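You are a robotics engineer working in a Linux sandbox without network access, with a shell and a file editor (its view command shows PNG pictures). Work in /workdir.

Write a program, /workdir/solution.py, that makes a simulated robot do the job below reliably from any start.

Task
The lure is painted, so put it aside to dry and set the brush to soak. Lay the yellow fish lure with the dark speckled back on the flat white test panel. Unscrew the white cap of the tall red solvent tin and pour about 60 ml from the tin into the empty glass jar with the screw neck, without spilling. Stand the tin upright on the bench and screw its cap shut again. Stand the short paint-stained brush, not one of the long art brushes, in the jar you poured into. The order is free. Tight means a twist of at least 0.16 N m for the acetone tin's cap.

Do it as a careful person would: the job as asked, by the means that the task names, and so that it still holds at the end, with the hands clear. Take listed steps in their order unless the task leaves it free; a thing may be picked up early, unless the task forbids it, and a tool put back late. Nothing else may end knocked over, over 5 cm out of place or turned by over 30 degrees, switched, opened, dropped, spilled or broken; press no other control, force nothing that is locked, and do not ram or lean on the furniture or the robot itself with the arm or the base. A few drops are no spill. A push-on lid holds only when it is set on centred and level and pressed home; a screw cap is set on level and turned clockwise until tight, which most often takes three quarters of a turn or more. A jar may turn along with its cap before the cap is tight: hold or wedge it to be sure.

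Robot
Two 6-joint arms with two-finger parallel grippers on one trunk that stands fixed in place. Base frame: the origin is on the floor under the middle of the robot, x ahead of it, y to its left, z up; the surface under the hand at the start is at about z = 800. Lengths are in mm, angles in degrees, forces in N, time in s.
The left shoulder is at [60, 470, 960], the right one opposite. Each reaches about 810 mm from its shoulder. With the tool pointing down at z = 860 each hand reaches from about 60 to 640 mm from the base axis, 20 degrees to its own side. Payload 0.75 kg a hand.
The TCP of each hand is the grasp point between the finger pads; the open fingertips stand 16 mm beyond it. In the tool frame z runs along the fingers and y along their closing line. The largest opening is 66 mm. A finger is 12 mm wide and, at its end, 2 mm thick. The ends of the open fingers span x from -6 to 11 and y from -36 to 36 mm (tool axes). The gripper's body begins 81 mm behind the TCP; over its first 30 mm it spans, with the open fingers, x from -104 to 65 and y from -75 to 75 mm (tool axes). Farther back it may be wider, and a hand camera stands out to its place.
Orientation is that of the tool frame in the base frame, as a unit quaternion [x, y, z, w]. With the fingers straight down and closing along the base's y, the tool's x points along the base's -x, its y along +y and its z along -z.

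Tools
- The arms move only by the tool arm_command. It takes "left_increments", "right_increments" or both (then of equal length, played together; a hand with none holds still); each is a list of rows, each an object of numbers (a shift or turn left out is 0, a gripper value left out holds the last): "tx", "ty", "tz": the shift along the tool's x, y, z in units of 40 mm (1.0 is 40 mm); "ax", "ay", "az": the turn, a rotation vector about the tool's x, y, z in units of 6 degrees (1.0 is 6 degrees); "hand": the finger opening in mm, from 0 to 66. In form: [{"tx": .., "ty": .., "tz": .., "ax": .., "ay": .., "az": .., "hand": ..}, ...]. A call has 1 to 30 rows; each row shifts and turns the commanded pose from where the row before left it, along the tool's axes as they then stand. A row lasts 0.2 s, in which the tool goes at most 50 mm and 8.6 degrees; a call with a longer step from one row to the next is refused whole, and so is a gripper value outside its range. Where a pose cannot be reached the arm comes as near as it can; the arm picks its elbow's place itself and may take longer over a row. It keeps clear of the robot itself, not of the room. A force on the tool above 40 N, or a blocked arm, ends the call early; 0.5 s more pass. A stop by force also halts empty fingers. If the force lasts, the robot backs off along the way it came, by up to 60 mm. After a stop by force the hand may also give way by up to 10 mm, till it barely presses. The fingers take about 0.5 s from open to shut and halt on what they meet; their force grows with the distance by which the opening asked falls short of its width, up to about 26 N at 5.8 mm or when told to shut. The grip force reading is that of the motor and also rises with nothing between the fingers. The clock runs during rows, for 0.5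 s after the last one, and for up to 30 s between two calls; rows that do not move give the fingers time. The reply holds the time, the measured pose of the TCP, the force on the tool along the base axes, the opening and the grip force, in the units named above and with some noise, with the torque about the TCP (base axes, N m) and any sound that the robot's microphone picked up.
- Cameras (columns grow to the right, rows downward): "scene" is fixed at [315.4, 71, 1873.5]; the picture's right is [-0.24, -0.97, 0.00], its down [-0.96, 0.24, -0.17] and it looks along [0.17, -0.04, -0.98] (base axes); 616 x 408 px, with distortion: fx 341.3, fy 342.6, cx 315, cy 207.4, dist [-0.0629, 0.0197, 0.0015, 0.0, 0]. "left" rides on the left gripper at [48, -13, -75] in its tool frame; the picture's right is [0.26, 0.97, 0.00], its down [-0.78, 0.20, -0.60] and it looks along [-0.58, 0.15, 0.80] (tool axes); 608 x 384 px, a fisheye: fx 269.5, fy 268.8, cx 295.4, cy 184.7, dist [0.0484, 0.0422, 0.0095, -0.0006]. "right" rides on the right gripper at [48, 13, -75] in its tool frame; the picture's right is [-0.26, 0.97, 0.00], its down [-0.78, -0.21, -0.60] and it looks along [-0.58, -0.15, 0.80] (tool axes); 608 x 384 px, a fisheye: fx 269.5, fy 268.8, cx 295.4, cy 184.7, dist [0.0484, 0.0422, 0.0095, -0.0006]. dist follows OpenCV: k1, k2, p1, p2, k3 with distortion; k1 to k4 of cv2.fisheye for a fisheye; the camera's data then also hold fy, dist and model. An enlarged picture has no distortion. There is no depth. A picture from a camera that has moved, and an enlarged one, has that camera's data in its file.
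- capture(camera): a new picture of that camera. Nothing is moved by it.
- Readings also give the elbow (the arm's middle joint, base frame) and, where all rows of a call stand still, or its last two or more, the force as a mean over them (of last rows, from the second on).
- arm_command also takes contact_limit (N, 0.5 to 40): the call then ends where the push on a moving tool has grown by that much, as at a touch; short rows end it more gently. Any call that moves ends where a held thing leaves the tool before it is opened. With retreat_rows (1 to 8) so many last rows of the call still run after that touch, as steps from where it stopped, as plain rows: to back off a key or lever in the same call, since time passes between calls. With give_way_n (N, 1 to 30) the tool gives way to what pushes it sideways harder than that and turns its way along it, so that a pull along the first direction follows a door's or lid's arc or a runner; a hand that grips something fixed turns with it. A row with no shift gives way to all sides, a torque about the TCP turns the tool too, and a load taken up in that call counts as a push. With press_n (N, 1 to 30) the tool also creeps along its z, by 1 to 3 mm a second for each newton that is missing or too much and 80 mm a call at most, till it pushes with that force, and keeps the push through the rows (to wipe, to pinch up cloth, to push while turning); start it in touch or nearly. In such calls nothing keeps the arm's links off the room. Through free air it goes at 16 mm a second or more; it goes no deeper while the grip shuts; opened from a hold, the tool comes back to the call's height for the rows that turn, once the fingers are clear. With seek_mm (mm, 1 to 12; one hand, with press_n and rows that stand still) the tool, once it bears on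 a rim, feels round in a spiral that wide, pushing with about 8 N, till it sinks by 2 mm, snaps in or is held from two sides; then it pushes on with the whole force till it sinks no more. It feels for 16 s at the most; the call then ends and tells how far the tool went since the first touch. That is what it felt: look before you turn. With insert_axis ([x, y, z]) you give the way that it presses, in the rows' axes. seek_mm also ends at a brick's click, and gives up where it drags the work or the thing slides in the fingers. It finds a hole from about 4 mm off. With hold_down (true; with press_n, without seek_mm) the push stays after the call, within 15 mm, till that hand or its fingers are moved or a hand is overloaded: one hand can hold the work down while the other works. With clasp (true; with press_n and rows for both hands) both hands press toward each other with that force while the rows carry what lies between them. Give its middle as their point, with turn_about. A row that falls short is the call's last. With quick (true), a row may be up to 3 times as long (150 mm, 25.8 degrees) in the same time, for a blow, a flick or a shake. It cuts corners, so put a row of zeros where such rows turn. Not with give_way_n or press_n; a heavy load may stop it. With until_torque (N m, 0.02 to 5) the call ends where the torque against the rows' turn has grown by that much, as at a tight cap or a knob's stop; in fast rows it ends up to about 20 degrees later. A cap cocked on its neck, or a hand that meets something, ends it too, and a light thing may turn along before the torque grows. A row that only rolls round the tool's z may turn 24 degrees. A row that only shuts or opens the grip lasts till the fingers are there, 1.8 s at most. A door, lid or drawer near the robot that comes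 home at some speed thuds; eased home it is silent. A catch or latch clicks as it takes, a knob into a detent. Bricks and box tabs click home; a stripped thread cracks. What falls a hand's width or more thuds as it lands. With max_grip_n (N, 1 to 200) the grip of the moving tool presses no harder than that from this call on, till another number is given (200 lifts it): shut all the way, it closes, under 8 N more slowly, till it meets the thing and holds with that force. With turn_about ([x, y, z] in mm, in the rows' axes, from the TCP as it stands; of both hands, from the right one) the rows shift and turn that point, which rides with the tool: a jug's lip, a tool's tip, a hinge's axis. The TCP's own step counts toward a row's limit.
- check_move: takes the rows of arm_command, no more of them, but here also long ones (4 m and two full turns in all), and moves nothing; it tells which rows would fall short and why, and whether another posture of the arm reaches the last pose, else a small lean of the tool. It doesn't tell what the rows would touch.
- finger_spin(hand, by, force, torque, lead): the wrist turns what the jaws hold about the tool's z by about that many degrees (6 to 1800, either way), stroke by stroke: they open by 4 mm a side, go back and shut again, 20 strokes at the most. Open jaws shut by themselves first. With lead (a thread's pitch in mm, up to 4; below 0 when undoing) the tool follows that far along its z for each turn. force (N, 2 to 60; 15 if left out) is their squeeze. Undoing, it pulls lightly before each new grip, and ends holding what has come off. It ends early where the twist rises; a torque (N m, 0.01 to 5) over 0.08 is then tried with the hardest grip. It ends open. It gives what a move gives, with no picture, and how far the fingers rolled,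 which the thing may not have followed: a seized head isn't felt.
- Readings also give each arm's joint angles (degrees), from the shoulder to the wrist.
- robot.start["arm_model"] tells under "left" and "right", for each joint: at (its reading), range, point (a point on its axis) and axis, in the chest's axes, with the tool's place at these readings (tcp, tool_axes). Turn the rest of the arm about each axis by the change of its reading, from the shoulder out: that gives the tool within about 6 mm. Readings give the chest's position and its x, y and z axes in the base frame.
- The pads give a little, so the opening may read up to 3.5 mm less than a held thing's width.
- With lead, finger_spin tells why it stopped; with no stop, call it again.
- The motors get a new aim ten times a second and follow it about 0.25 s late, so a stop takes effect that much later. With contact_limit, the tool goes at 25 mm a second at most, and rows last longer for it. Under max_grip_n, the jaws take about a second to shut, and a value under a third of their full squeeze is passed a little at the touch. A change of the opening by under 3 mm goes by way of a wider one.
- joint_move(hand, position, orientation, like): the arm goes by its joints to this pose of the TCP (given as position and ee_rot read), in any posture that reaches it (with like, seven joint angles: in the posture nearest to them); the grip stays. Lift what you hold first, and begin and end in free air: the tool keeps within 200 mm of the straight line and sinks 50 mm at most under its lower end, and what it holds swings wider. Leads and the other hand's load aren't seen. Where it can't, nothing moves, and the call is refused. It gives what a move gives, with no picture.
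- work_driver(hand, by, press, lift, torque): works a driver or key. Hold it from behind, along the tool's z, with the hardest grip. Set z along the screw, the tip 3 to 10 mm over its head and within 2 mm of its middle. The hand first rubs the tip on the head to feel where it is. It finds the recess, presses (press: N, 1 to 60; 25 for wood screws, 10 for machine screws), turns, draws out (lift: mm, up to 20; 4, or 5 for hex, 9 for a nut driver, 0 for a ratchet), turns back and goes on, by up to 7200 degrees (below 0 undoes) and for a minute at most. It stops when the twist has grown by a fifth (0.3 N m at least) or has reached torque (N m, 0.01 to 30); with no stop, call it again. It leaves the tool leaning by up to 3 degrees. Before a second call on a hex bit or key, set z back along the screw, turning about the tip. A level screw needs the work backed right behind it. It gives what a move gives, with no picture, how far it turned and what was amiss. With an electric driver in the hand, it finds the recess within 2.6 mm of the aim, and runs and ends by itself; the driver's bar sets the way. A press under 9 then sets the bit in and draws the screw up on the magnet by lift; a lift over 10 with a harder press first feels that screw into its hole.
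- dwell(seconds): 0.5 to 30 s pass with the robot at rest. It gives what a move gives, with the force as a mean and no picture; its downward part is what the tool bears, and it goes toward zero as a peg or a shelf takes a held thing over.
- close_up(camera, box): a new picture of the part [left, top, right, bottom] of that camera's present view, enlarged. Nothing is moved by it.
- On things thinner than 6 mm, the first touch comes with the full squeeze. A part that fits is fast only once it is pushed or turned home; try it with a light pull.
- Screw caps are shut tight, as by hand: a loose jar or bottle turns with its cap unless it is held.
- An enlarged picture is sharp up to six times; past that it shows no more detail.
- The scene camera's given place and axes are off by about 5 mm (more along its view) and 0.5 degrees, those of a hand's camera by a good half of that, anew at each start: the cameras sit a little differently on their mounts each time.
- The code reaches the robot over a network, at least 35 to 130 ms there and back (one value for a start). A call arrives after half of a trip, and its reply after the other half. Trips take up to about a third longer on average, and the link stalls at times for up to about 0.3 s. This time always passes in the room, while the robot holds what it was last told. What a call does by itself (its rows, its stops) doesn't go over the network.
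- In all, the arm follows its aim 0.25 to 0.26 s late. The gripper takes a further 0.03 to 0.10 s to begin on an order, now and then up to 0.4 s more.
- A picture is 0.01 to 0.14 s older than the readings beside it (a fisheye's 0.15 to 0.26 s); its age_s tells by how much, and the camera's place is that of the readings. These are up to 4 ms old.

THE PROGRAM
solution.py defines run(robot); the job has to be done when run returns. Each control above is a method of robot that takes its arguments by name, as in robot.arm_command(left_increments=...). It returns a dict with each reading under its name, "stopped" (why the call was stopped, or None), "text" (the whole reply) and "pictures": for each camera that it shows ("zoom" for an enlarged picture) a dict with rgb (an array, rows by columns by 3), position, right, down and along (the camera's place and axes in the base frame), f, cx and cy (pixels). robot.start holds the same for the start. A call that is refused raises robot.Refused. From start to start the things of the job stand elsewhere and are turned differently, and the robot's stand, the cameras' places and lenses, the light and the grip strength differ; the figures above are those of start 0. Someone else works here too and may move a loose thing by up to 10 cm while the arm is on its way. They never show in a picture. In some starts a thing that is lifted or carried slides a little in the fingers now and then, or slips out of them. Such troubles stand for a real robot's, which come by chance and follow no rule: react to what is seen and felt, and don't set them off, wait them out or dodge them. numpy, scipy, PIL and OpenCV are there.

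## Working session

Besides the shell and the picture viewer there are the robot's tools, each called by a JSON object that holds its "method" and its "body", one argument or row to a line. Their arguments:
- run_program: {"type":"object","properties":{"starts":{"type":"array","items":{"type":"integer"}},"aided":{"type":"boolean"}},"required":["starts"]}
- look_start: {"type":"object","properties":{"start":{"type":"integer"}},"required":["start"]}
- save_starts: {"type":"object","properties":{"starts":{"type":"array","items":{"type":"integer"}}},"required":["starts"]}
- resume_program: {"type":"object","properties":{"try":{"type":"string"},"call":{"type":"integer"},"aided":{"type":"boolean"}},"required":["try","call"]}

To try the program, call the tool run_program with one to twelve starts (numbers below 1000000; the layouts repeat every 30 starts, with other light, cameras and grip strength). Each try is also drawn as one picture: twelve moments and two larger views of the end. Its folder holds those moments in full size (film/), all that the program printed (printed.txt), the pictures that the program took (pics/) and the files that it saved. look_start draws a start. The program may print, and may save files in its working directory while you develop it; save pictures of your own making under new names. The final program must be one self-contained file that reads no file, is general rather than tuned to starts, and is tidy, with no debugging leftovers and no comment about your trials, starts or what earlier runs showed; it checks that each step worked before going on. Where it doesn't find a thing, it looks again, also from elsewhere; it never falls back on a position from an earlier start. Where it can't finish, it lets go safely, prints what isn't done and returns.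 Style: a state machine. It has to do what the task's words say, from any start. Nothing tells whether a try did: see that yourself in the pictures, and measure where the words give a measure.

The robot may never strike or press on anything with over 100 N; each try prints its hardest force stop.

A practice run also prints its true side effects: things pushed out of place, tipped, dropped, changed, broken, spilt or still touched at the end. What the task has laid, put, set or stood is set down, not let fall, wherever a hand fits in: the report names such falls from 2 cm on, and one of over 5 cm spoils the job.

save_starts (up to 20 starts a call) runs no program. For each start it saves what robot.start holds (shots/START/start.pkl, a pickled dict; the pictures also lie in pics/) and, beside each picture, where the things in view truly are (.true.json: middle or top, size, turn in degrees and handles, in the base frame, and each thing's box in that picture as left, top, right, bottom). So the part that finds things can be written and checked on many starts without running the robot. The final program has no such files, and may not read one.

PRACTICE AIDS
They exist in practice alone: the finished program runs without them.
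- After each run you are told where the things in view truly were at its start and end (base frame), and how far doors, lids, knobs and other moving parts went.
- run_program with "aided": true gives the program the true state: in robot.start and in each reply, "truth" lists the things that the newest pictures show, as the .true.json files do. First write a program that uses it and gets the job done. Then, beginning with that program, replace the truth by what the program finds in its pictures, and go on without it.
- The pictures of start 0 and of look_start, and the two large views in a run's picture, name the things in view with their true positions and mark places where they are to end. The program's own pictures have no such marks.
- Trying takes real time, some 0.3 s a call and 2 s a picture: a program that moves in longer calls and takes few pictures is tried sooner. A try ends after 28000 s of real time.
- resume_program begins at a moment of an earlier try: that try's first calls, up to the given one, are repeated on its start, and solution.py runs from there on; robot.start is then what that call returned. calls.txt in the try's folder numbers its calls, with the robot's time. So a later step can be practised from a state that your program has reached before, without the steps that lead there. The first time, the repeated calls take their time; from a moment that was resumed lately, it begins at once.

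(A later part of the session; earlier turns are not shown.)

```bash
cd /workdir && for s in 112 121; do grep GAUGE runs/042_start$s/out.txt | awk '{printf "%s@%s ",$2,$5}' | tr -d '[,'; echo; done; sed -n '/def tip/,/def pour(/p' src/40_job.py; grep -B2 "LABEL 149" runs/042_start100/out.txt | cut -c1-150 | head -8; head -30 dev/t9.py dev/t10.py; grep -l "brush" dev/t*.py
```

```text
0.0@67.9 0.0@73.4 0.0@76.9 0.0@79.2 0.0@81.0 0.0@82.5 0.0@83.8 7.8@85.5 23.6@87.0 37.4@88.5 46.9@89.0 58.9@89.3 56.1@85.4 0.0@68.0 0.0@73.1 0.0@77.0 0.0@79.4 0.0@80.8 0.0@81.1 0.0@81.3 0.0@81.6 0.0@81.9 0.0@82.5 0.0@82.6 0.0@82.9 0.0@83.1 0.0@83.4 0.0@83.9 0.0@84.2 0.0@84.5 0.0@84.7 0.0@85.2 0.0@85.2 0.0@85.5 0.0@85.8 0.0@86.3 0.0@86.7 0.0@86.8 0.0@87.2 0.0@87.5 0.0@87.9 0.0@88.2 0.0@88.6 0.0@88.6 0.0@88.9 68.8@89.4 69.1@85.1 0.0@55.8 0.0@56.0 0.0@56.1 
0.0@68.2 0.0@73.5 0.0@77.1 0.0@79.7 0.0@81.1 0.0@82.6 0.0@84.2 0.0@85.7 19.7@87.3 38.8@88.6 47.6@88.6 47.2@89.1 57.1@90.1 56.4@86.0 0.0@68.2 0.0@73.7 0.0@77.0 0.0@79.2 0.0@80.7 0.0@81.4 0.0@81.4 0.0@81.7 0.0@82.1 0.0@82.5 0.0@82.5 0.0@83.3 0.0@83.3 0.0@83.7 0.0@83.8 0.0@84.1 0.0@84.4 0.0@85.0 0.0@84.9 0.0@85.5 0.0@85.7 0.0@86.1 0.0@86.1 0.0@86.8 0.0@87.3 0.0@87.3 0.0@87.8 0.0@87.8 0.0@88.2 0.0@88.7 0.0@88.7 0.0@89.3 0.0@89.3 68.0@89.8 69.5@85.7 0.0@56.0 0.0@56.0 0.0@56.0 0.0@56.1 
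    def tip(self, jar, yaw):
        """Tips the tin in small steps, and back again, till the settled level shows the portion."""
        arm = self.right

        def glance():
            view = self.eyes.zoom("left", square(jar, 42, BENCH - 16, BENCH + 64)) or self.eyes.look("left")
            return Sight(view), placed(arm.load, BALLS["tin"])

        def level(tilt, spin, rest):
            arm.move(pouring(jar, yaw, tilt) @ inverse(arm.hold), spin=spin, rest=rest)
            arm.check_hold()
            return max(gauge.read(*glance()), settled)

        self.eyes.look("left")
        gauge, tilt, gain, settled = Gauge(jar, *glance()), 60.0, 0.0, self.poured
        while self.poured < PORTION - 3:
            if tilt > 98:
                self.to_pour = False
                raise Trouble("the level in the jar does not rise")
            if self.poured < 5 or gain < 1:
                self.check_aim(jar, yaw)
            if self.poured < 5 or (gain < 1 and tilt < 80):
                tilt += np.clip((84 - tilt) / 3, 1.5, 8)
            else:
                tilt += np.clip((PORTION - self.poured - gain) / ML_PER_DEGREE, 0.3, 1.5)
            before, self.poured = self.poured, level(tilt, 5, 3)
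            gain = max(0.0, self.poured - before)
        for _ in range(5):
            self.poured = settled = level(tilt - 4, 15, 7)
            if settled > PORTION - 6:
                return
            self.check_aim(jar, yaw)
            tilt += (PORTION - settled - AFTERFLOW) / ML_PER_DEGREE
            level(tilt, 5, 3)
        raise Trouble("the level in the jar stays too low")

    def pour(self):
    search jar ['0.84', '0.00', '0.00', '0.00'] [ 422.4 -295.7] 0 err [-0.6 -0.7]
  116 look pour/carry_tin/label_top right marks 0
    LABEL 149.0
  117 198 pour/carry_tin r p[329.   93.8 920.5] e6.7 q[ 64  38 102   1 -45  -5] w45.0 F19/-13 M-0.05/-0.07 tin[322,84,922,-166,1]e[-4,-8,0] 
  118 look pour/carry_tin/label_top right marks 0
    LABEL 149.0
--
  120 capture  tin[334,9,921,-176,0]e[-7,-7,0]
==> dev/t9.py <==
from lev2 import *
ims=[]
for k,e,a,b,c in pickle.load(open('/workdir/runs/jars021.pkl','rb')):
    if k not in (2,3,4,6,8,9): continue
    V=[v for v in pours('021_start%d'%k) if 'glance' in v['who']]; v=V[-2]; A=v['arms']['right']; tin=A['T']@A['hold']
    j=a['things']['jar'][:3,3]; off=j-at_height(v['truth']['jar'],800); true=shifted(tin,v['truth']['tin'][:3]+off-apply(tin,[0,0,86]))
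    for w in (e,a):
        im,_=w['view'].sample(grid(j[0]-np.arange(-55,55,.3),j[1]-np.arange(-55,55,.3),900)); im=np.clip(im/im.mean((0,1))*110,0,255).astype(np.uint8)[...,::-1].copy()
        if w is a:
            p=[((j-apply(true,[0,-12,z]))[[1,0]]+55)/.3 for z in (150,172)]
            cv2.arrowedLine(im,tuple(p[0].astype(int).tolist()),tuple(p[1].astype(int).tolist()),(0,255,0),1); print(k,apply(true,[0,-12,172])-j)
        cv2.putText(im,str(k),(3,14),0,0.5,(255,255,255),1); ims.append(im)
mont(ims,'/workdir/view/m.png',4,366,366)

==> dev/t10.py <==
from lev2 import *
ims=[]
for v in items(sys.argv[1],'views.pkl'):
    if 'shots' not in v['who']: continue
    j=v['things']['jar'][:3,3]; T=flat(j,bearing(v['view'].eye-j)); y,z=np.meshgrid(np.arange(-45,45,.4),np.arange(150,60,-.4))
    im,_=v['view'].sample(apply(T,np.stack([0*y,y,z],-1))); im=np.clip(im/im.mean((0,1))*110,0,255).astype(np.uint8)[...,::-1].copy()
    cv2.putText(im,'%.1f'%tilt(v),(3,14),0,0.5,(0,255,0),1); ims.append(im)
mont(ims,'/workdir/view/m.png',6,225,225)
for r in sys.argv[1:]:
    im=items(r,'views.pkl')[-1]['view'].rgb; ims.append(np.clip(im/im.mean((0,1))*110,0,255).astype(np.uint8)[...,::-1].copy())
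n=len(sys.argv)-1
mont(ims[:-n],'/workdir/view/m.png',6,225,225); a=cv2.imread('/workdir/view/m.png'); mont(ims[-n:],'/workdir/view/m.png',2,675,420); cv2.imwrite('/workdir/view/m.png',np.vstack([a,cv2.imread('/workdir/view/m.png')]))
dev/t1.py
dev/t12.py
dev/t14.py
dev/t2.py
dev/t7.py
```

```bash
cd /workdir && wc -l src/*.py
```

```text
  242 src/00_geometry.py
  184 src/10_rig.py
  194 src/15_vision.py
   50 src/16_gauge.py
  279 src/20_arm.py
  145 src/30_space.py
  779 src/40_job.py
 1873 total
```

```bash
cd /workdir && cat src/40_job.py | head -520
```

```text
# ---------------------------------------------------------------- the job

SEARCHED = (190, -540), (800, 580)      # the part of the bench that the hands can reach
WOUND = 166.0                           # how far the wrist rolls either way
THREAD = 3.7                            # pitch of the cap's thread
PORTION = 60.0                          # ml to pour
ML_PER_DEGREE, AFTERFLOW = 13.0, 8.0    # ml that a further degree gives, and that the same tilt gives again
WAIST = 85.0                            # the height at which the tin is held
CAP_TOP, LIP = np.array([[0.0, 0, 175], [0, -12, 172]])     # in the tin's frame

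# Half the size and the height of what shows from above, and the least scores (see Match)
# at which a thing counts as found anywhere and as still in its place.
Kind = namedtuple("Kind", "half top whole part")
KINDS = {
    "lure": Kind(90, 10, 0.6, 0.88), "panel": Kind(65, 4, 0.55, 0.85), "brush": Kind(60, 3, 0.57, 0.5),
    "tin": Kind(45, 175, 0.5, 0.85), "jar": Kind(40, 100, 0.2, 0.86),
}


def square(centre, half, *heights):
    return np.array([[centre[0] + x, centre[1] + y, z] for x in (-half, half) for y in (-half, half) for z in heights])


def backed(T, by):
    """The tool pose drawn back level, away from where the fingers point."""
    return shifted(T, -by * unit(at_height(T[:3, 2], 0)))


def pouring(jar, yaw, tilt):
    """The tin's pose, tipped to the right of the heading yaw, with its lip just over the jar's middle."""
    s, c = np.sin(np.radians(tilt)), np.cos(np.radians(tilt))
    height = 110 + 26 * c + 13 * s + max(0, 36 - 26 * s + 13 * c) * c / s
    axes = rot([0, 0, yaw]) @ rot([tilt, 0, 0])
    return pose(jar + 2 * heading(yaw - 90) + height * UP - axes @ LIP, axes)


class Bench:
    """What every step needs: the arms, the cameras and the places of the things."""

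    def __init__(self, robot):
        self.link = Link(robot)
        chest = np.array(robot.start["chest position"])
        self.rig = Rig({side: Chain(robot.start["arm_model"][side], chest) for side in ("left", "right")})
        arms = {side: Arm(self.link, self.rig, side) for side in ("left", "right")}
        self.left, self.right = arms["left"], arms["right"]
        self.eyes, self.space = Eyes(self.link, self.rig, arms), Space(arms)
        self.things = self.space.things
        self.missed = {}        # where a thing was looked for in vain
        self.overview = None    # the bench as it looked at first
        self.safe = 0.0         # from this x on, a thing is well away from the bench's edge and the robot
        self.done = set()

    def park(self, arm):
        """Takes the arm out of the scene camera's view."""
        q = arm.solve(pose([230, -560 * arm.chain.sign, 1110], aim(0, 90)))
        q[5] = np.clip(arm.q[5], -WOUND, WOUND)
        if abs(arm.q - q).max() > 8:
            self.space.go(arm, q)

    def survey(self):
        """Enlarged pictures of the whole work area from the scene camera."""
        views = [self.eyes.look("scene")]
        for y in (-400, -130, 140, 410):
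            views.append(self.eyes.zoom("scene", square([640, y], 140, BENCH)))
            views.append(self.eyes.zoom("scene", square([360, y], 145, BENCH, BENCH + 140 * (abs(y) < 200))))
        return [view for view in views if view]

    def from_above(self, name, reach=25):
        """An enlarged picture of the place where a thing should be."""
        kind = KINDS[name]
        view = self.eyes.zoom("scene", square(self.things[name][:3, 3], kind.half + reach, BENCH + kind.top))
        return Sight(view or self.eyes.look("scene"))

    def sights(self, name):
        """Ever wider looks for a thing: where it was, all over the bench, then with the hand cameras."""
        if name in self.things:
            centre = self.things[name][:2, 3]
            for reach in (25, 120):
                yield self.from_above(name, reach), centre - reach, centre + reach
        yield Sight(*self.survey()), *SEARCHED
        for arm in (self.left, self.right):
            if arm.held != "tin":
                for x, y in ((380, 280), (330, 100)):
                    point = [x, -y * arm.chain.sign, 1050]
                    self.space.go(arm, arm.solve(pose(point, aim(arm.facing(point), 85))))
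                    yield Sight(self.eyes.look(arm.side)), *SEARCHED

    def spot(self, name, sight, low, high, guise=None):
        """Whether the thing shows between two corners; notes its pose."""
        matches = sight.search(guise or name, low, high)
        found = bool(matches) and matches[0].whole > KINDS[name].whole
        if found:
            self.things[name] = matches[0].T
        return found

    def locate(self, name, guise=None):
        if not any(self.spot(name, *look, guise) for look in self.sights(name)):
            raise Trouble(f"the {name} is nowhere to be seen")
        return self.things[name]

    def shows(self, name, sight):
        """Whether at least a part of the thing shows in its place; refines its pose."""
        look, turn = LOOKS[name]
        match = sight.fit(look, self.things[name], [12, 12, 0, 0, 0, 6 * bool(turn)], steps=13)
        if match.part > KINDS[name].part:
            self.things[name] = match.T
        return match.part > KINDS[name].part

    def miss(self, name):
        """A thing does not show in its place. If it proved to be unmoved the last time, it is just hidden."""
        before, self.missed[name] = self.missed.get(name), self.things[name]
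        if before is None or gap(before, self.things[name])[0] > 10:
            raise Trouble(f"the {name} is not where it was")

    def confirm(self, name, sight):
        if not self.shows(name, sight):
            self.miss(name)
        return self.things[name]

    def cluttered(self, point):
        """The share of the surroundings of a point that did not look like the bare bench."""
        bare = self.overview.sample(grid(np.arange(330, 480, 10), np.arange(-400, 400, 20), BENCH))[0]
        offsets = np.linspace(-40, 40, 9)
        colours = self.overview.sample(grid(point[0] + offsets, point[1] + offsets, BENCH))[0] - np.median(bare, (0, 1))
        return np.mean((abs(colours @ BLUE) > 0.2) | (abs(colours @ RED) > 0.12) | (colours @ BRIGHT < -0.7))

    def free_spots(self, ys, step):
        """Points on the bench, away from its edge, with the cost of putting something there."""
        points = grid(self.safe + np.arange(10, 171, step), np.arange(*ys, step), BENCH).reshape(-1, 3)
        return [(200 * self.cluttered(point), point) for point in points]

    def clasp(self, arm, name, T, least, most):
        """Shuts the hand on the thing at the pose T and checks the width."""
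        opening = arm.width
        if arm.grip(0) or not least < arm.width < most:
            arm.grip(opening)
            raise Trouble(f"the {arm.side} hand has not got the {name}")
        arm.held, arm.hold, arm.firm = name, inverse(arm.T) @ T, 0.9 * least
        self.things.pop(name, None)

    def release(self, arm, opening):
        name, T = arm.held, arm.load
        if name:
            arm.ease()
        arm.grip(opening)
        arm.held = None
        if name in KINDS:
            self.things[name] = flat(T[:3, 3], bearing(T[:3, 0]))

    def put_down(self, arm):
        """Lowers a load that can't be brought to its place onto a free spot of the bench."""
        def spots():
            for cost, point in self.free_spots((-320, 321), 40):
                cost += norm(point - arm.load[:3, 3]) / 50
                for yaw in range(0, 360, 45):
                    T = flat(point, yaw, BENCH + 19 * (arm.held == "cap")) @ inverse(arm.hold)
                    yield cost + self.space.strain(arm, [shifted(T, 70 * UP), T], opening=60), T

        T = cheapest(spots(), f"put down the {arm.held}")
        self.space.go(arm, arm.solve(shifted(T, 70 * UP)))
        arm.sink(shifted(T, 6 * UP))
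        arm.touch(1.5, 13)

    def withdraw(self, arm):
        """Empties the hand and parks the arm."""
        if arm.holding():
            self.put_down(arm)
        if arm.held:
            self.release(arm, arm.width + 20)
        self.park(arm)

    def take_stock(self, views):
        self.overview = Sight(*(self.eyes.place("scene", view) for view in views))
        xs = np.arange(360, STAND[0] + 38, -2)
        level = np.median(self.overview.sample(grid(xs, np.arange(-400, 401, 10), BENCH))[0] @ BRIGHT, 1)
        self.safe = 62 + max(xs[level < level[0] - 0.4], default=xs[-1])
        for name in KINDS:
            self.spot(name, self.overview, *SEARCHED)
        for index, match in enumerate(self.overview.search("cup", *SEARCHED, count=6)):
            if match.whole > 0.3:
                self.things[f"cup {index}"] = match.T

    def calibrate(self):
        """Maps the bench, and learns the arms' errors from how the hand cameras see it."""
        for arm in (self.left, self.right):
            self.park(arm)
        views = self.survey()
        self.rig.map = BenchMap(views)
        self.take_stock(views)
        for arm in (self.left, self.right):
            matched = 0
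            for y, z, yaw, pitch, roll in [(250, 1050, 0, 85, 0), (100, 1070, -35, 50, -100), (100, 1070, 35, 50, 100),
                                           (100, 1070, 0, 60, 160), (50, 1090, 0, 25, 90)]:
                point = [400, -y * arm.chain.sign, z]
                self.space.go(arm, arm.solve(pose(point, aim(arm.facing(point) + yaw, pitch, roll))))
                matched += self.eyes.look(arm.side).marks > 0
            self.park(arm)
            if matched < 3:
                raise Trouble(f"the {arm.side} camera's pictures do not match the bench")
        self.take_stock(views)
        return "find_lure"


class LureSteps(Bench):
    """The left hand lays the lure on the panel."""

    def lure_places(self, hold):
        """Tool poses that lay the lure's centre of mass on the panel's middle, with their costs."""
        panel = self.things["panel"]
        for turn in range(0, 360, 12):
            T = panel @ twist([0, 0, 4, 0, 0, turn]) @ pose([8, 0, 0]) @ inverse(hold)
            cost = self.space.strain(self.left, [shifted(T, 70 * UP), T], ignore=("lure", "panel"),
                                     opening=60, load=("lure", hold))
            yield cost + 8 * np.sin(np.radians(turn)) ** 2, T

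    def lure_grips(self, lure):
        """Tool poses in the lure's frame that take it round its body, with their costs."""
        for pitch in (90, 78, 66, 54, 44):
            for yaw, roll in ((0, 0), (180, 0), (0, 180), (180, 180))[:2 if pitch == 90 else 4]:
                axes = aim(yaw, pitch, roll)
                grip = pose([-13, 2, 9] - 10 * axes[:, 2], axes)
                T = lure @ grip
                cost = self.space.strain(self.left, [shifted(T, 100 * UP), T], ignore=("lure", "panel"), opening=64)
                if cost < np.inf:
                    placing = min(option[0] for option in self.lure_places(inverse(grip)))
                    yield cost + placing + (90 - pitch) / 4, grip

    def find_lure(self):
        """Finds the lure and the panel, and sees whether the one lies on the other."""
        self.withdraw(self.left)
        lure = self.locate("lure")
        if "panel" not in self.things or not self.shows("panel", self.from_above("panel")):
            self.locate("panel")
        if norm(apply(inverse(self.things["panel"]) @ lure, [-8, 0, 0])) > 20:
            return "pick_lure"
        self.done.add("lure")
        return "take_tin"

    def pick_lure(self):
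        arm, lure = self.left, self.things["lure"]
        grip = cheapest(self.lure_grips(lure), "pick up the lure")
        arm.grip(64)
        self.space.go(arm, arm.solve(shifted(lure @ grip, 100 * UP)))
        lure = self.confirm("lure", Sight(self.eyes.look("left")))
        arm.sink(shifted(lure @ grip, 22 * UP))
        self.confirm("lure", Sight(self.eyes.look("left", learn=False)))
        arm.move(lure @ grip, speed=40)
        self.clasp(arm, "lure", lure, 30, 46)
        arm.move(shifted(arm.T, 70 * UP), speed=70)
        return "lay_lure"

    def lay_lure(self):
        arm = self.left
        arm.check_hold()
        T = cheapest(self.lure_places(arm.hold), "lay down the lure")
        self.space.go(arm, arm.solve(shifted(T, 70 * UP)))
        arm.check_hold()
        arm.sink(shifted(T, 12 * UP))
        arm.move(shifted(T, -1.5 * UP), speed=30)
        if arm.T[2, 3] < T[2, 3] + 5:
            self.release(arm, 58)
        else:
            print("Something is in the way of the lure's ends.")
            for x in (-95, 95):
                self.things[f"cup {len(self.things) + 10}"] = arm.load @ pose([x, 0, 0])
        arm.move(shifted(T, 70 * UP), speed=70)
        return "lay_lure" if arm.held else "find_lure"


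class TinSteps(Bench):
    """The right hand takes, stands and leaves the tin."""

    stands = ()     # a spot where the tin has stood safely
    to_pour = True  # whether the pouring still lies ahead

    def cap_is_off(self):
        tin = self.right.load if self.right.held else self.things["tin"]
        return self.left.holding() and norm(apply(inverse(tin), self.left.load[:3, 3]) - CAP_TOP) > 25

    def cap_strain(self, foot):
        axes = aim(self.left.facing(foot), 90)
        return self.space.strain(self.left, [pose(foot + z * UP, axes) for z in (235, 174)], ignore=("tin",))

    def tin_grip(self, foot, turn=0, pitch=8, height=WAIST):
        """A tool pose that holds the tin standing at foot, with the cost of reaching in from the side."""
        T = pose(foot + height * UP, aim(self.right.facing(foot) + turn, pitch)) @ pose([0, 0, 6])
        cost = self.space.strain(self.right, [backed(T, 90), backed(T, 45), T], ignore=("tin",), opening=66,
                                 load=(None, None))
        return cost + turn ** 2 / 100, T

    def work_spots(self):
        """Tool poses that stand the held tin where both hands can work on it, with their costs."""
        arm = self.right
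        for cost, foot in self.free_spots((0, 241), 20) + [(max(0, self.safe - foot[0]), foot) for foot in self.stands]:
            cost += self.cap_strain(foot) + norm(foot - arm.load[:3, 3]) / 50
            if cost < np.inf:
                T = flat(foot, arm.facing(foot)) @ inverse(arm.hold)
                yield cost + self.space.strain(arm, [T], opening=66) + self.tin_grip(foot)[0], T

    def label_top(self):
        """Up to what height the right camera sees red, on the tin as it should lie in the hand."""
        heights = np.arange(55.0, 150.0)
        points = apply(self.right.load, circle(26, 0, 16, 120, 120)[0] + heights[:, None, None] * UP)
        colours, seen = Sight(self.eyes.look("right", learn=False)).sample(points)
        red = np.percentile(colours @ RED * seen, 75, axis=1)
        return heights[red >= red.max() / 2].max(initial=0)

    def carry_tin(self, T):
        """Carries the upright tin in short stages, and stops as soon as it has slid in the fingers."""
        arm, top = self.right, self.label_top()
        arm.bias = np.zeros(6)
        for corner in self.space.level_way(arm, T):
            postures = arm.line([corner], 20, 6)
            for stage in np.array_split(postures, (len(postures) + 3) // 4):
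                arm.follow(stage, rest=1)
                arm.check_hold()
                slid = top - self.label_top()
                if slid > 12:
                    arm.hold = arm.hold @ pose(-slid * UP)
                    raise Trouble("the tin has slid in the fingers")

    def ground_tin(self):
        """Carries the tin to a work spot and presses it lightly onto the bench."""
        arm = self.right
        T = cheapest(self.work_spots(), "stand the tin")
        self.carry_tin(shifted(T, 20 * UP))
        arm.nudge(shifted(T, 8 * UP))
        arm.touch(3, 22)
        self.stands = [(T @ arm.hold)[:3, 3]]

    def regrip_tin(self):
        """Lets the grounded tin right itself, and holds it again where it was held before it slid."""
        arm = self.right
        self.release(arm, 60)
        if abs(arm.T[2, 3] - BENCH - WAIST) > 7:
            arm.move(pose(at_height(arm.T[:3, 3], BENCH + WAIST), arm.T), speed=40)
        self.clasp(arm, "tin", self.things["tin"], 43, 55)

    def let_go_of_tin(self):
        arm = self.right
        if arm.holding() and arm.load[2, 3] > BENCH + 6:
            self.ground_tin()
        elif arm.held and not arm.holding() and arm.width > 10:     # it hangs by its neck
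            arm.touch(3, arm.T[2, 3] - BENCH - 140)
        if arm.held:
            self.release(arm, 66)
        if "tin" in self.things and norm((self.things["tin"] - arm.T)[:2, 3]) < 70 and arm.T[2, 3] < BENCH + 180:
            arm.move(backed(arm.T, 85), speed=60)
        self.park(arm)

    def tin_ahead(self, tin):
        """The standing tin's pose as the right camera sees it."""
        view = self.eyes.look("right")
        look = tin_side_look(apply(inverse(tin), view.eye))
        look = look[view.holds(view.project(apply(tin, look[:, 2])))]
        match = Sight(view).fit(look, tin, [12, 15, 0, 0, 0, 0], steps=13) if len(look) > 20 else Match(tin, 0, 0)
        if match.whole > 0.35:
            return match.T
        self.miss("tin")
        return tin

    def take_tin(self):
        """Takes the tin from the side; where things are in the way, it first moves it with a steep grip."""
        arm = self.right
        opened = self.left.holding() and self.cap_is_off()
        if self.left.held and not opened:
            self.release(self.left, 50)
        self.park(self.left)
        self.let_go_of_tin()
        foot = self.locate("tin", "open tin" if opened else None)[:3, 3]
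        options = []
        for turn in range(-60, 61, 10):
            cost, T = self.tin_grip(foot, turn, 45, 122)
            options += [self.tin_grip(foot, turn), (cost + 45, T)]
        T = cheapest(options, "take hold of the tin")
        tin, steep = flat(foot, bearing(T[:3, 2])), T[2, 2] < -0.5
        grip = inverse(tin) @ T
        arm.grip(66)
        self.space.go(arm, arm.solve(backed(T, 90)))
        tin = self.tin_ahead(tin)
        arm.move(backed(tin @ grip, 56), speed=70, rest=1)
        tin = self.tin_ahead(tin)
        arm.settle(backed(tin @ grip, 54), 2.5)
        arm.move(tin @ grip, speed=50)
        arm.settle(tin @ grip, 1.5)
        self.clasp(arm, "tin", tin, 43, 55)
        arm.hold[1, 3] = 0.0
        self.stands = [foot]
        if steep or foot[0] < self.safe or self.cap_strain(foot) > 6:
            self.ground_tin()
            if steep:
                return "take_tin"
            self.regrip_tin()
        arm.touch(3, 7)
        return "uncap"

    def leave_tin(self):
        """Takes both hands off the tin, and sees whether it stands with its cap on."""
        if self.left.held and not self.cap_is_off():
            self.release(self.left, 50)
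        self.park(self.left)
        self.let_go_of_tin()
        self.withdraw(self.left)
        self.locate("tin")
        self.done.add("tin")
        return "pick_brush"


class CapSteps(TinSteps):
    """The left hand works the cap, while the right hand holds the tin on the bench."""

    screwed = 540.0     # how far the cap is turned down from the start of the thread
    seat = 0.0          # the tool's height when the cap in its grip is at the start of the thread

    def over_cap(self, top, wrist):
        """The left tool's pose straight over a point, with its wrist rolled that far."""
        q = self.left.solve(pose(top, aim(self.left.facing(top), 90)))
        if q is None:
            raise Trouble("the left hand can't reach the cap")
        return self.left.forward(np.r_[q[:5], wrist])

    def cap_top(self, near, within):
        """Where the left camera sees the middle of the cap's top."""
        sight = Sight(self.eyes.look("left"))
        T = flat(near, bearing(sight.eye - near), near[2])
        match = sight.fit(cap_look(), T, [within, within, 7, 0, 0, 0], FINE, 13, trust=0.06)
        if match.part < 0.5:
            raise Trouble("the cap is not where it should be")
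        return match.T[:3, 3]

    def grip_cap(self, wrist, lean):
        """Takes a fresh, centred grip on the cap, with the wrist rolled that far."""
        arm = self.left
        self.right.check_hold()
        top = apply(self.right.load, CAP_TOP + 2 * UP)
        self.release(arm, 50)
        if norm(arm.T[:3, 3] - top) < 20:
            top = at_height(arm.T[:3, 3], min(arm.T[2, 3] + 2, top[2] + 5))
            arm.move(pose(top + 6 * UP, arm.T), speed=40)
            arm.roll(arm.chain.sign * (wrist - arm.q[5]), 22)
            arm.follow([], rest=1)
        else:
            self.space.go(arm, arm.solve(self.over_cap(top + 45 * UP, wrist)))
            top = self.cap_top(top, 14)
            arm.move(self.over_cap(top + 7 * UP, wrist), speed=50, rest=1)
        top = self.cap_top(top, 7)
        arm.settle(self.over_cap(top - UP, wrist), 2, 5)
        self.clasp(arm, "cap", flat(top, bearing(arm.T[:3, 0]), top[2]), 26, 33)
        arm.ease(lean)

    def uncap(self):
        """Undoes the cap stroke by stroke, till it follows a light pull."""
        arm = self.left
        for _ in range(6):
            if self.cap_is_off():
                return "pour" if self.to_pour else "seat_cap"
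            self.grip_cap(-WOUND, 0.7)
            self.seat = arm.T[2, 3] + THREAD * self.screwed / 360
            stopped = arm.roll(-2 * WOUND, 8.4, THREAD)
            self.screwed = max(0.0, self.screwed - arm.q[5] - WOUND)
            if not stopped and not self.screwed:
                arm.move(shifted(arm.T, 14 * UP), speed=25)
                if apply(inverse(self.right.load), arm.load[:3, 3])[2] > CAP_TOP[2] + 12:
                    arm.move(shifted(arm.T, 40 * UP), speed=50)
        raise Trouble("the cap does not come off")

    def seat_cap(self):
        """Sets the held cap onto the neck, down to the start of the thread."""
        arm, tin = self.left, self.right.load
        arm.check_hold()
        self.right.check_hold()
        self.space.go(arm, arm.solve(self.over_cap(apply(tin, [0, 0, 222]), WOUND) @ pose([-24, 0, 0])))
        sight = Sight(self.eyes.look("left"))
        cap = sight.fit(cap_look(16, 100), arm.load, [5, 2, 6, 0, 10, 0], FINE, trust=0.12)
        neck = sight.fit(np.vstack([edge(*circle(11.5, 172, 36), -2 * BRIGHT), edge(*circle(26, 146, 36))]),
                         pose(tin[:3, 3]), [14, 14, 6, 0, 0, 0], FINE, 17, trust=0.03)
        if min(cap.part, neck.part) < 0.6:
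            raise Trouble("the cap and the neck do not show")
        mouth = apply(inverse(arm.T) @ cap.T, [0, 0, -19])
        T = self.over_cap(apply(neck.T, [0, 0, 172]), WOUND) @ pose(-mouth)
        T[2, 3] = self.seat + 16
        arm.sink(T, 40)
        arm.settle(T, 2, 1)
        for radius in (3.5, 5, 6.5, 8, 9, 0):
            arm.touch(1.5, arm.T[2, 3] - self.seat + 6, lag=2.2)
            if arm.T[2, 3] < self.seat + 3.5:
                arm.ease(-1.3)
                return "tighten"
            if radius:
                arm.stir(T[:3, 3], radius)
                arm.ease(-1)
        arm.move(shifted(arm.T, 30 * UP), speed=40)
        raise Trouble("the cap has not found the neck")

    def tighten(self):
        """Turns the cap till it resists, and a fresh grip meets that twist again at once."""
        if self.cap_is_off():
            return "seat_cap"
        arm, met, sunk = self.left, False, 0.0
        for stroke in range(7):
            if stroke or not arm.holding():
                self.grip_cap(arm.q[5] if met and arm.q[5] > -100 else WOUND, -1)
            before, height = arm.q[5], arm.T[2, 3]
            stopped = arm.roll(40 if met else before + WOUND, 2 if met else 6, THREAD, until_torque=0.27)
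            self.screwed += before - arm.q[5]
            sunk += height - arm.T[2, 3]
            again, met = met and before - arm.q[5] < 25, "torque" in (stopped or "")
            if again and met:
                if self.screwed < 240 or sunk < 2.2:
                    print("The cap has jammed before it was down.")
                    return "uncap"
                self.done.add("cap")
                return "leave_tin"
        raise Trouble("the cap does not come tight")


class PourSteps(TinSteps):
    """The right hand pours, while the left camera watches the level in the jar."""

    poured = 0.0
```

```bash
cd /workdir && sed -n 520,800p src/40_job.py
```

```text
    poured = 0.0
    way_back = ()   # tool poses that right the tin beside the jar

    def pour_ways(self, jar):
        """Headings of the pouring hand, each with its poses from upright to fully tipped, and their costs."""
        arm = self.right
        for turn in range(-60, 61, 6):
            yaw = arm.facing(jar) + turn
            tins = [flat(jar + 100 * heading(yaw + 90), yaw, BENCH + 30), shifted(pouring(jar, yaw, 60), 15 * UP),
                    pouring(jar, yaw, 70), pouring(jar, yaw, 100)]
            poses = [T @ inverse(arm.hold) for T in tins]
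            poses.insert(1, between(poses[0], poses[1], 0.5))
            yield self.space.strain(arm, poses, ignore=("jar",)) + turn ** 2 / 150, (yaw, poses)

    def lookouts(self, jar, sweep):
        """Poses of the left hand whose camera sees the jar's floor from low down, with their costs."""
        arm = self.left
        bodies = [np.vstack(self.space.body(self.right, self.right.solve(T))) for T in sweep]
        for distance in (240, 300, 360, 420):
            for side in range(54, 150, 8):
                axes = aim(side + 180, 24)
                eye = jar + distance * heading(side) + max(92, 0.27 * distance) * UP
                T = pose(eye - axes @ [48, -13, -75], axes)
                cost = self.space.strain(arm, [T])
                if cost < np.inf and apart(np.vstack(self.space.body(arm, arm.solve(T))), np.vstack(bodies)) > 25:
                    watched = jar + 30 * heading(side + np.array([-90, 0, 90])) + [[0], [25], [0]] * UP
                    rays = np.pad(np.linspace(watched, eye, 16).reshape(-1, 3), ((0, 0), (0, 1)))
                    free = min(self.space.clearance(rays, ("jar", "brush", "panel")),
                               apart(rays, np.vstack(bodies[2:])))
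                    yield cost + 4 * max(0, 8 - free) + abs(distance - 300) / 30, T

    def check_aim(self, jar, yaw):
        """Sees from above that the jar still stands there, and how the tipped tin lies in the hand."""
        arm = self.right
        view = self.eyes.zoom("scene", square(jar + 55 * heading(yaw + 90), 110, BENCH + 120))
        sight = Sight(view or self.eyes.look("scene"))
        if norm(self.confirm("jar", sight)[:3, 3] - jar) > 5:
            raise Trouble("the jar has moved")
        look = tin_side_look(apply(inverse(arm.load), sight.eye))
        match = sight.fit(look, arm.load @ pose(-26 * UP), [24, 0, 42, 0, 18, 0], (3, 1.8, 1.2, 0.8), 17,
                          pivot=WAIST * UP)
        if match.whole < 0.3:
            raise Trouble("the tin does not show beside the jar")
        if norm(apply(match.T, LIP) - apply(arm.load, LIP)) > 2.5:
            arm.hold = inverse(arm.T) @ match.T
        if inverse(arm.hold)[2, 3] > WAIST + 14:
            raise Trouble("the tin has slid so far that the fingers would meet the jar")

    def tip(self, jar, yaw):
        """Tips the tin in small steps, and back again, till the settled level shows the portion."""
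        arm = self.right

        def glance():
            view = self.eyes.zoom("left", square(jar, 42, BENCH - 16, BENCH + 64)) or self.eyes.look("left")
            return Sight(view), placed(arm.load, BALLS["tin"])

        def level(tilt, spin, rest):
            arm.move(pouring(jar, yaw, tilt) @ inverse(arm.hold), spin=spin, rest=rest)
            arm.check_hold()
            return max(gauge.read(*glance()), settled)

        self.eyes.look("left")
        gauge, tilt, gain, settled = Gauge(jar, *glance()), 60.0, 0.0, self.poured
        while self.poured < PORTION - 3:
            if tilt > 98:
                self.to_pour = False
                raise Trouble("the level in the jar does not rise")
            if self.poured < 5 or gain < 1:
                self.check_aim(jar, yaw)
            if self.poured < 5 or (gain < 1 and tilt < 80):
                tilt += np.clip((84 - tilt) / 3, 1.5, 8)
            else:
                tilt += np.clip((PORTION - self.poured - gain) / ML_PER_DEGREE, 0.3, 1.5)
            before, self.poured = self.poured, level(tilt, 5, 3)
            gain = max(0.0, self.poured - before)
        for _ in range(5):
            self.poured = settled = level(tilt - 4, 15, 7)
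            if settled > PORTION - 6:
                return
            self.check_aim(jar, yaw)
            tilt += (PORTION - settled - AFTERFLOW) / ML_PER_DEGREE
            level(tilt, 5, 3)
        raise Trouble("the level in the jar stays too low")

    def pour(self):
        arm = self.right
        self.park(self.left)
        jar = self.locate("jar")[:3, 3]
        yaw, sweep = cheapest(self.pour_ways(jar), "pour into the jar")
        lookout = cheapest(self.lookouts(jar, sweep), "watch the jar")
        self.carry_tin(sweep[0])
        self.space.go(self.left, self.left.solve(lookout))
        arm.check_hold()
        if norm(self.confirm("jar", self.from_above("jar"))[:3, 3] - jar) > 3:
            raise Trouble("the jar has moved")
        self.way_back = [sweep[3], sweep[2], sweep[0]]
        arm.move(sweep[2], spin=20, rest=1)
        self.tip(jar, yaw)
        self.done.add("pour")
        self.to_pour = False
        return "stand_tin"

    def stand_tin(self):
        """Rights the tin and stands it on the bench; for another try at pouring, it is taken afresh."""
        arm = self.right
        arm.check_hold()
        if angle(arm.load[:3, 2], UP) > 20:
            dry, leaning, upright = self.way_back
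            arm.move(dry, spin=12)
            arm.move(leaning, shifted(upright, (inverse(arm.hold)[2, 3] - WAIST) * UP), spin=25)
        self.park(self.left)
        self.ground_tin()
        if self.to_pour:
            return "take_tin"
        self.regrip_tin()
        arm.touch(3, 7)
        return "seat_cap"


class BrushSteps(Bench):
    """The right hand stands the brush in the jar, bristles down."""

    bare_jar = None     # the jar from above, without the brush

    def brush_places(self, hold):
        """Pairs of tool poses, with the bristles over the jar and on its floor, and their costs."""
        arm, jar = self.right, self.things["jar"][:3, 3]
        crook = angle(hold[:3, 0], [0, 0, 1])
        pitch = max(90 - crook, min(20, 106 - crook))
        for turn in range(-75, 76, 15):
            axes = aim(arm.facing(jar) + turn, pitch, 0 if hold[0, 0] > 0 else 180)
            middle, tip = apply(hold, [[0, 0, 3], [58.5, 0, 3]]) @ axes.T
            poses = pose(jar + 123 * UP - tip, axes), pose(jar + 8 * UP - at_height(middle, tip[2]), axes)
            cost = self.space.strain(arm, poses, ignore=("jar", "brush"), opening=20, load=("brush", hold))
            yield cost + max(0, 30 - pitch) + turn ** 2 / 500, poses

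    def brush_grips(self, brush):
        """Tool poses in the brush's frame that pinch the end of its handle, with their costs."""
        for pitch in (48, 56, 64, 72, 80, 90, 100):
            for roll in (0, 180):
                axes = aim(0, pitch, roll)
                grip = pose([-42, 0, 3] - 13.5 * axes[:, 2] - 2 * axes[:, 0], axes)
                T = brush @ grip
                cost = self.space.strain(self.right, [shifted(T, 70 * UP), T], ignore=("brush",), opening=22)
                if cost < np.inf:
                    yield cost + min(option[0] for option in self.brush_places(inverse(grip))), grip

    def find_jar(self):
        self.park(self.right)
        self.locate("jar")
        self.bare_jar = self.from_above("jar")
        return "soak_brush"

    def pick_brush(self):
        arm = self.right
        self.withdraw(arm)
        self.find_jar()
        brush = self.locate("brush")
        self.park(self.left)
        grip = cheapest(self.brush_grips(brush), "pick up the brush")
        arm.grip(22)
        self.space.go(arm, arm.solve(shifted(brush @ grip, 70 * UP)))
        brush = self.confirm("brush", Sight(self.eyes.look("right")))
        inward = 2.5 * brush[0, 1] * brush[:3, 1] * ((brush @ grip)[0, 3] < self.safe - 30)
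        arm.sink(shifted(brush @ grip, inward + 4 * UP))
        arm.touch(0.9, 13)
        bottom = arm.T[2, 3]
        arm.ease(0.7)
        if arm.T[2, 3] > bottom + 1.5:
            arm.touch(0.9, arm.T[2, 3] - bottom + 3, lag=2)
            arm.ease()
        self.clasp(arm, "brush", shifted(brush, inward), 0.8, 9)
        away = max(0, self.safe - brush[0, 3])
        lift = [shifted(arm.T, by) for by in ([0, 0, 14], [away, 0, 25], [away, 0, 70])]
        clear = self.space.strain(arm, lift[1:]) < np.inf
        arm.move(*(lift if clear else [shifted(arm.T, 70 * UP)]), speed=60)
        return "soak_brush"

    def soak_brush(self):
        arm = self.right
        if not arm.holding():
            return "pick_brush"
        above, inside = cheapest(self.brush_places(arm.hold), "bring the brush to the jar")
        self.space.go(arm, arm.solve(above))
        jar = self.things["jar"][:3, 3]
        if norm(self.confirm("jar", self.from_above("jar"))[:3, 3] - jar) > 5:
            raise Trouble("the jar has moved")
        arm.settle(above, 3)
        arm.check_hold()
        arm.move(inside, speed=50)
        return "leave_brush"

    def leave_brush(self):
        """Lets go of the brush, and looks from above for its dark handle in the jar."""
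        arm, jar = self.right, self.things["jar"][:3, 3]
        arm.grip(18)
        arm.held = None
        arm.move(shifted(backed(arm.T, 25), 20 * UP), shifted(backed(arm.T, 30), 80 * UP), speed=50)
        self.park(arm)
        cells = grid(jar[0] + np.arange(-40, 40, 0.5), jar[1] + np.arange(-40, 40, 0.5), BENCH + 70)
        old, new = (sight.sample(cells)[0] @ np.float32(BRIGHT) for sight in (self.bare_jar, self.from_above("jar")))
        if np.sum(new - np.median(new) < cv2.erode(old, disc(3)) - np.median(old) - 0.2) < 100:
            raise Trouble("the brush does not show in the jar")
        self.done.add("brush")
        return "let_go"


class Job(LureSteps, CapSteps, PourSteps, BrushSteps):
    """The state machine. Each state is a method that gives the next state."""

    # state: how often it may be entered, the state after trouble in it, the state when it is given up
    STATES = {
        "calibrate": (3, "calibrate", "let_go"),
        "find_lure": (6, "find_lure", "take_tin"),
        "pick_lure": (5, "find_lure", "take_tin"),
        "lay_lure": (5, "find_lure", "take_tin"),
        "take_tin": (12, "take_tin", "leave_tin"),
        "uncap": (10, "take_tin", "tighten"),
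        "pour": (6, "stand_tin", "seat_cap"),
        "stand_tin": (7, "take_tin", "leave_tin"),
        "seat_cap": (7, "seat_cap", "leave_tin"),
        "tighten": (4, "uncap", "leave_tin"),
        "leave_tin": (2, "leave_tin", "pick_brush"),
        "pick_brush": (7, "pick_brush", "let_go"),
        "soak_brush": (10, "find_jar", "let_go"),
        "find_jar": (5, "find_jar", "let_go"),
        "leave_brush": (4, "pick_brush", "let_go"),
        "let_go": (2, "let_go", "end"),
    }
    GOALS = {
        "lure": "laying the lure on the panel", "pour": "pouring the solvent", "cap": "screwing the cap shut",
        "tin": "standing the tin on the bench", "brush": "standing the brush in the jar",
    }

    def let_go(self):
        for arm in (self.left, self.right):
            self.withdraw(arm)
        return "end"

    def step(self, state):
        return getattr(self, state)()

    def work(self, state="calibrate"):
        visits = Counter()
        while state != "end":
            most, after_trouble, instead = self.STATES[state]
            visits[state] += 1
            try:
                state = self.step(state) if visits[state] <= most else instead
            except (Trouble, ArithmeticError, LookupError, TypeError, ValueError, cv2.error) as trouble:
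                print(f"{state}: {trouble}")
                state = after_trouble
        print(f"The jar holds about {self.poured:.0f} ml.")
        for goal, words in self.GOALS.items():
            if goal not in self.done:
                print(f"Not done: {words}.")


def run(robot):
    Job(robot).work()
```

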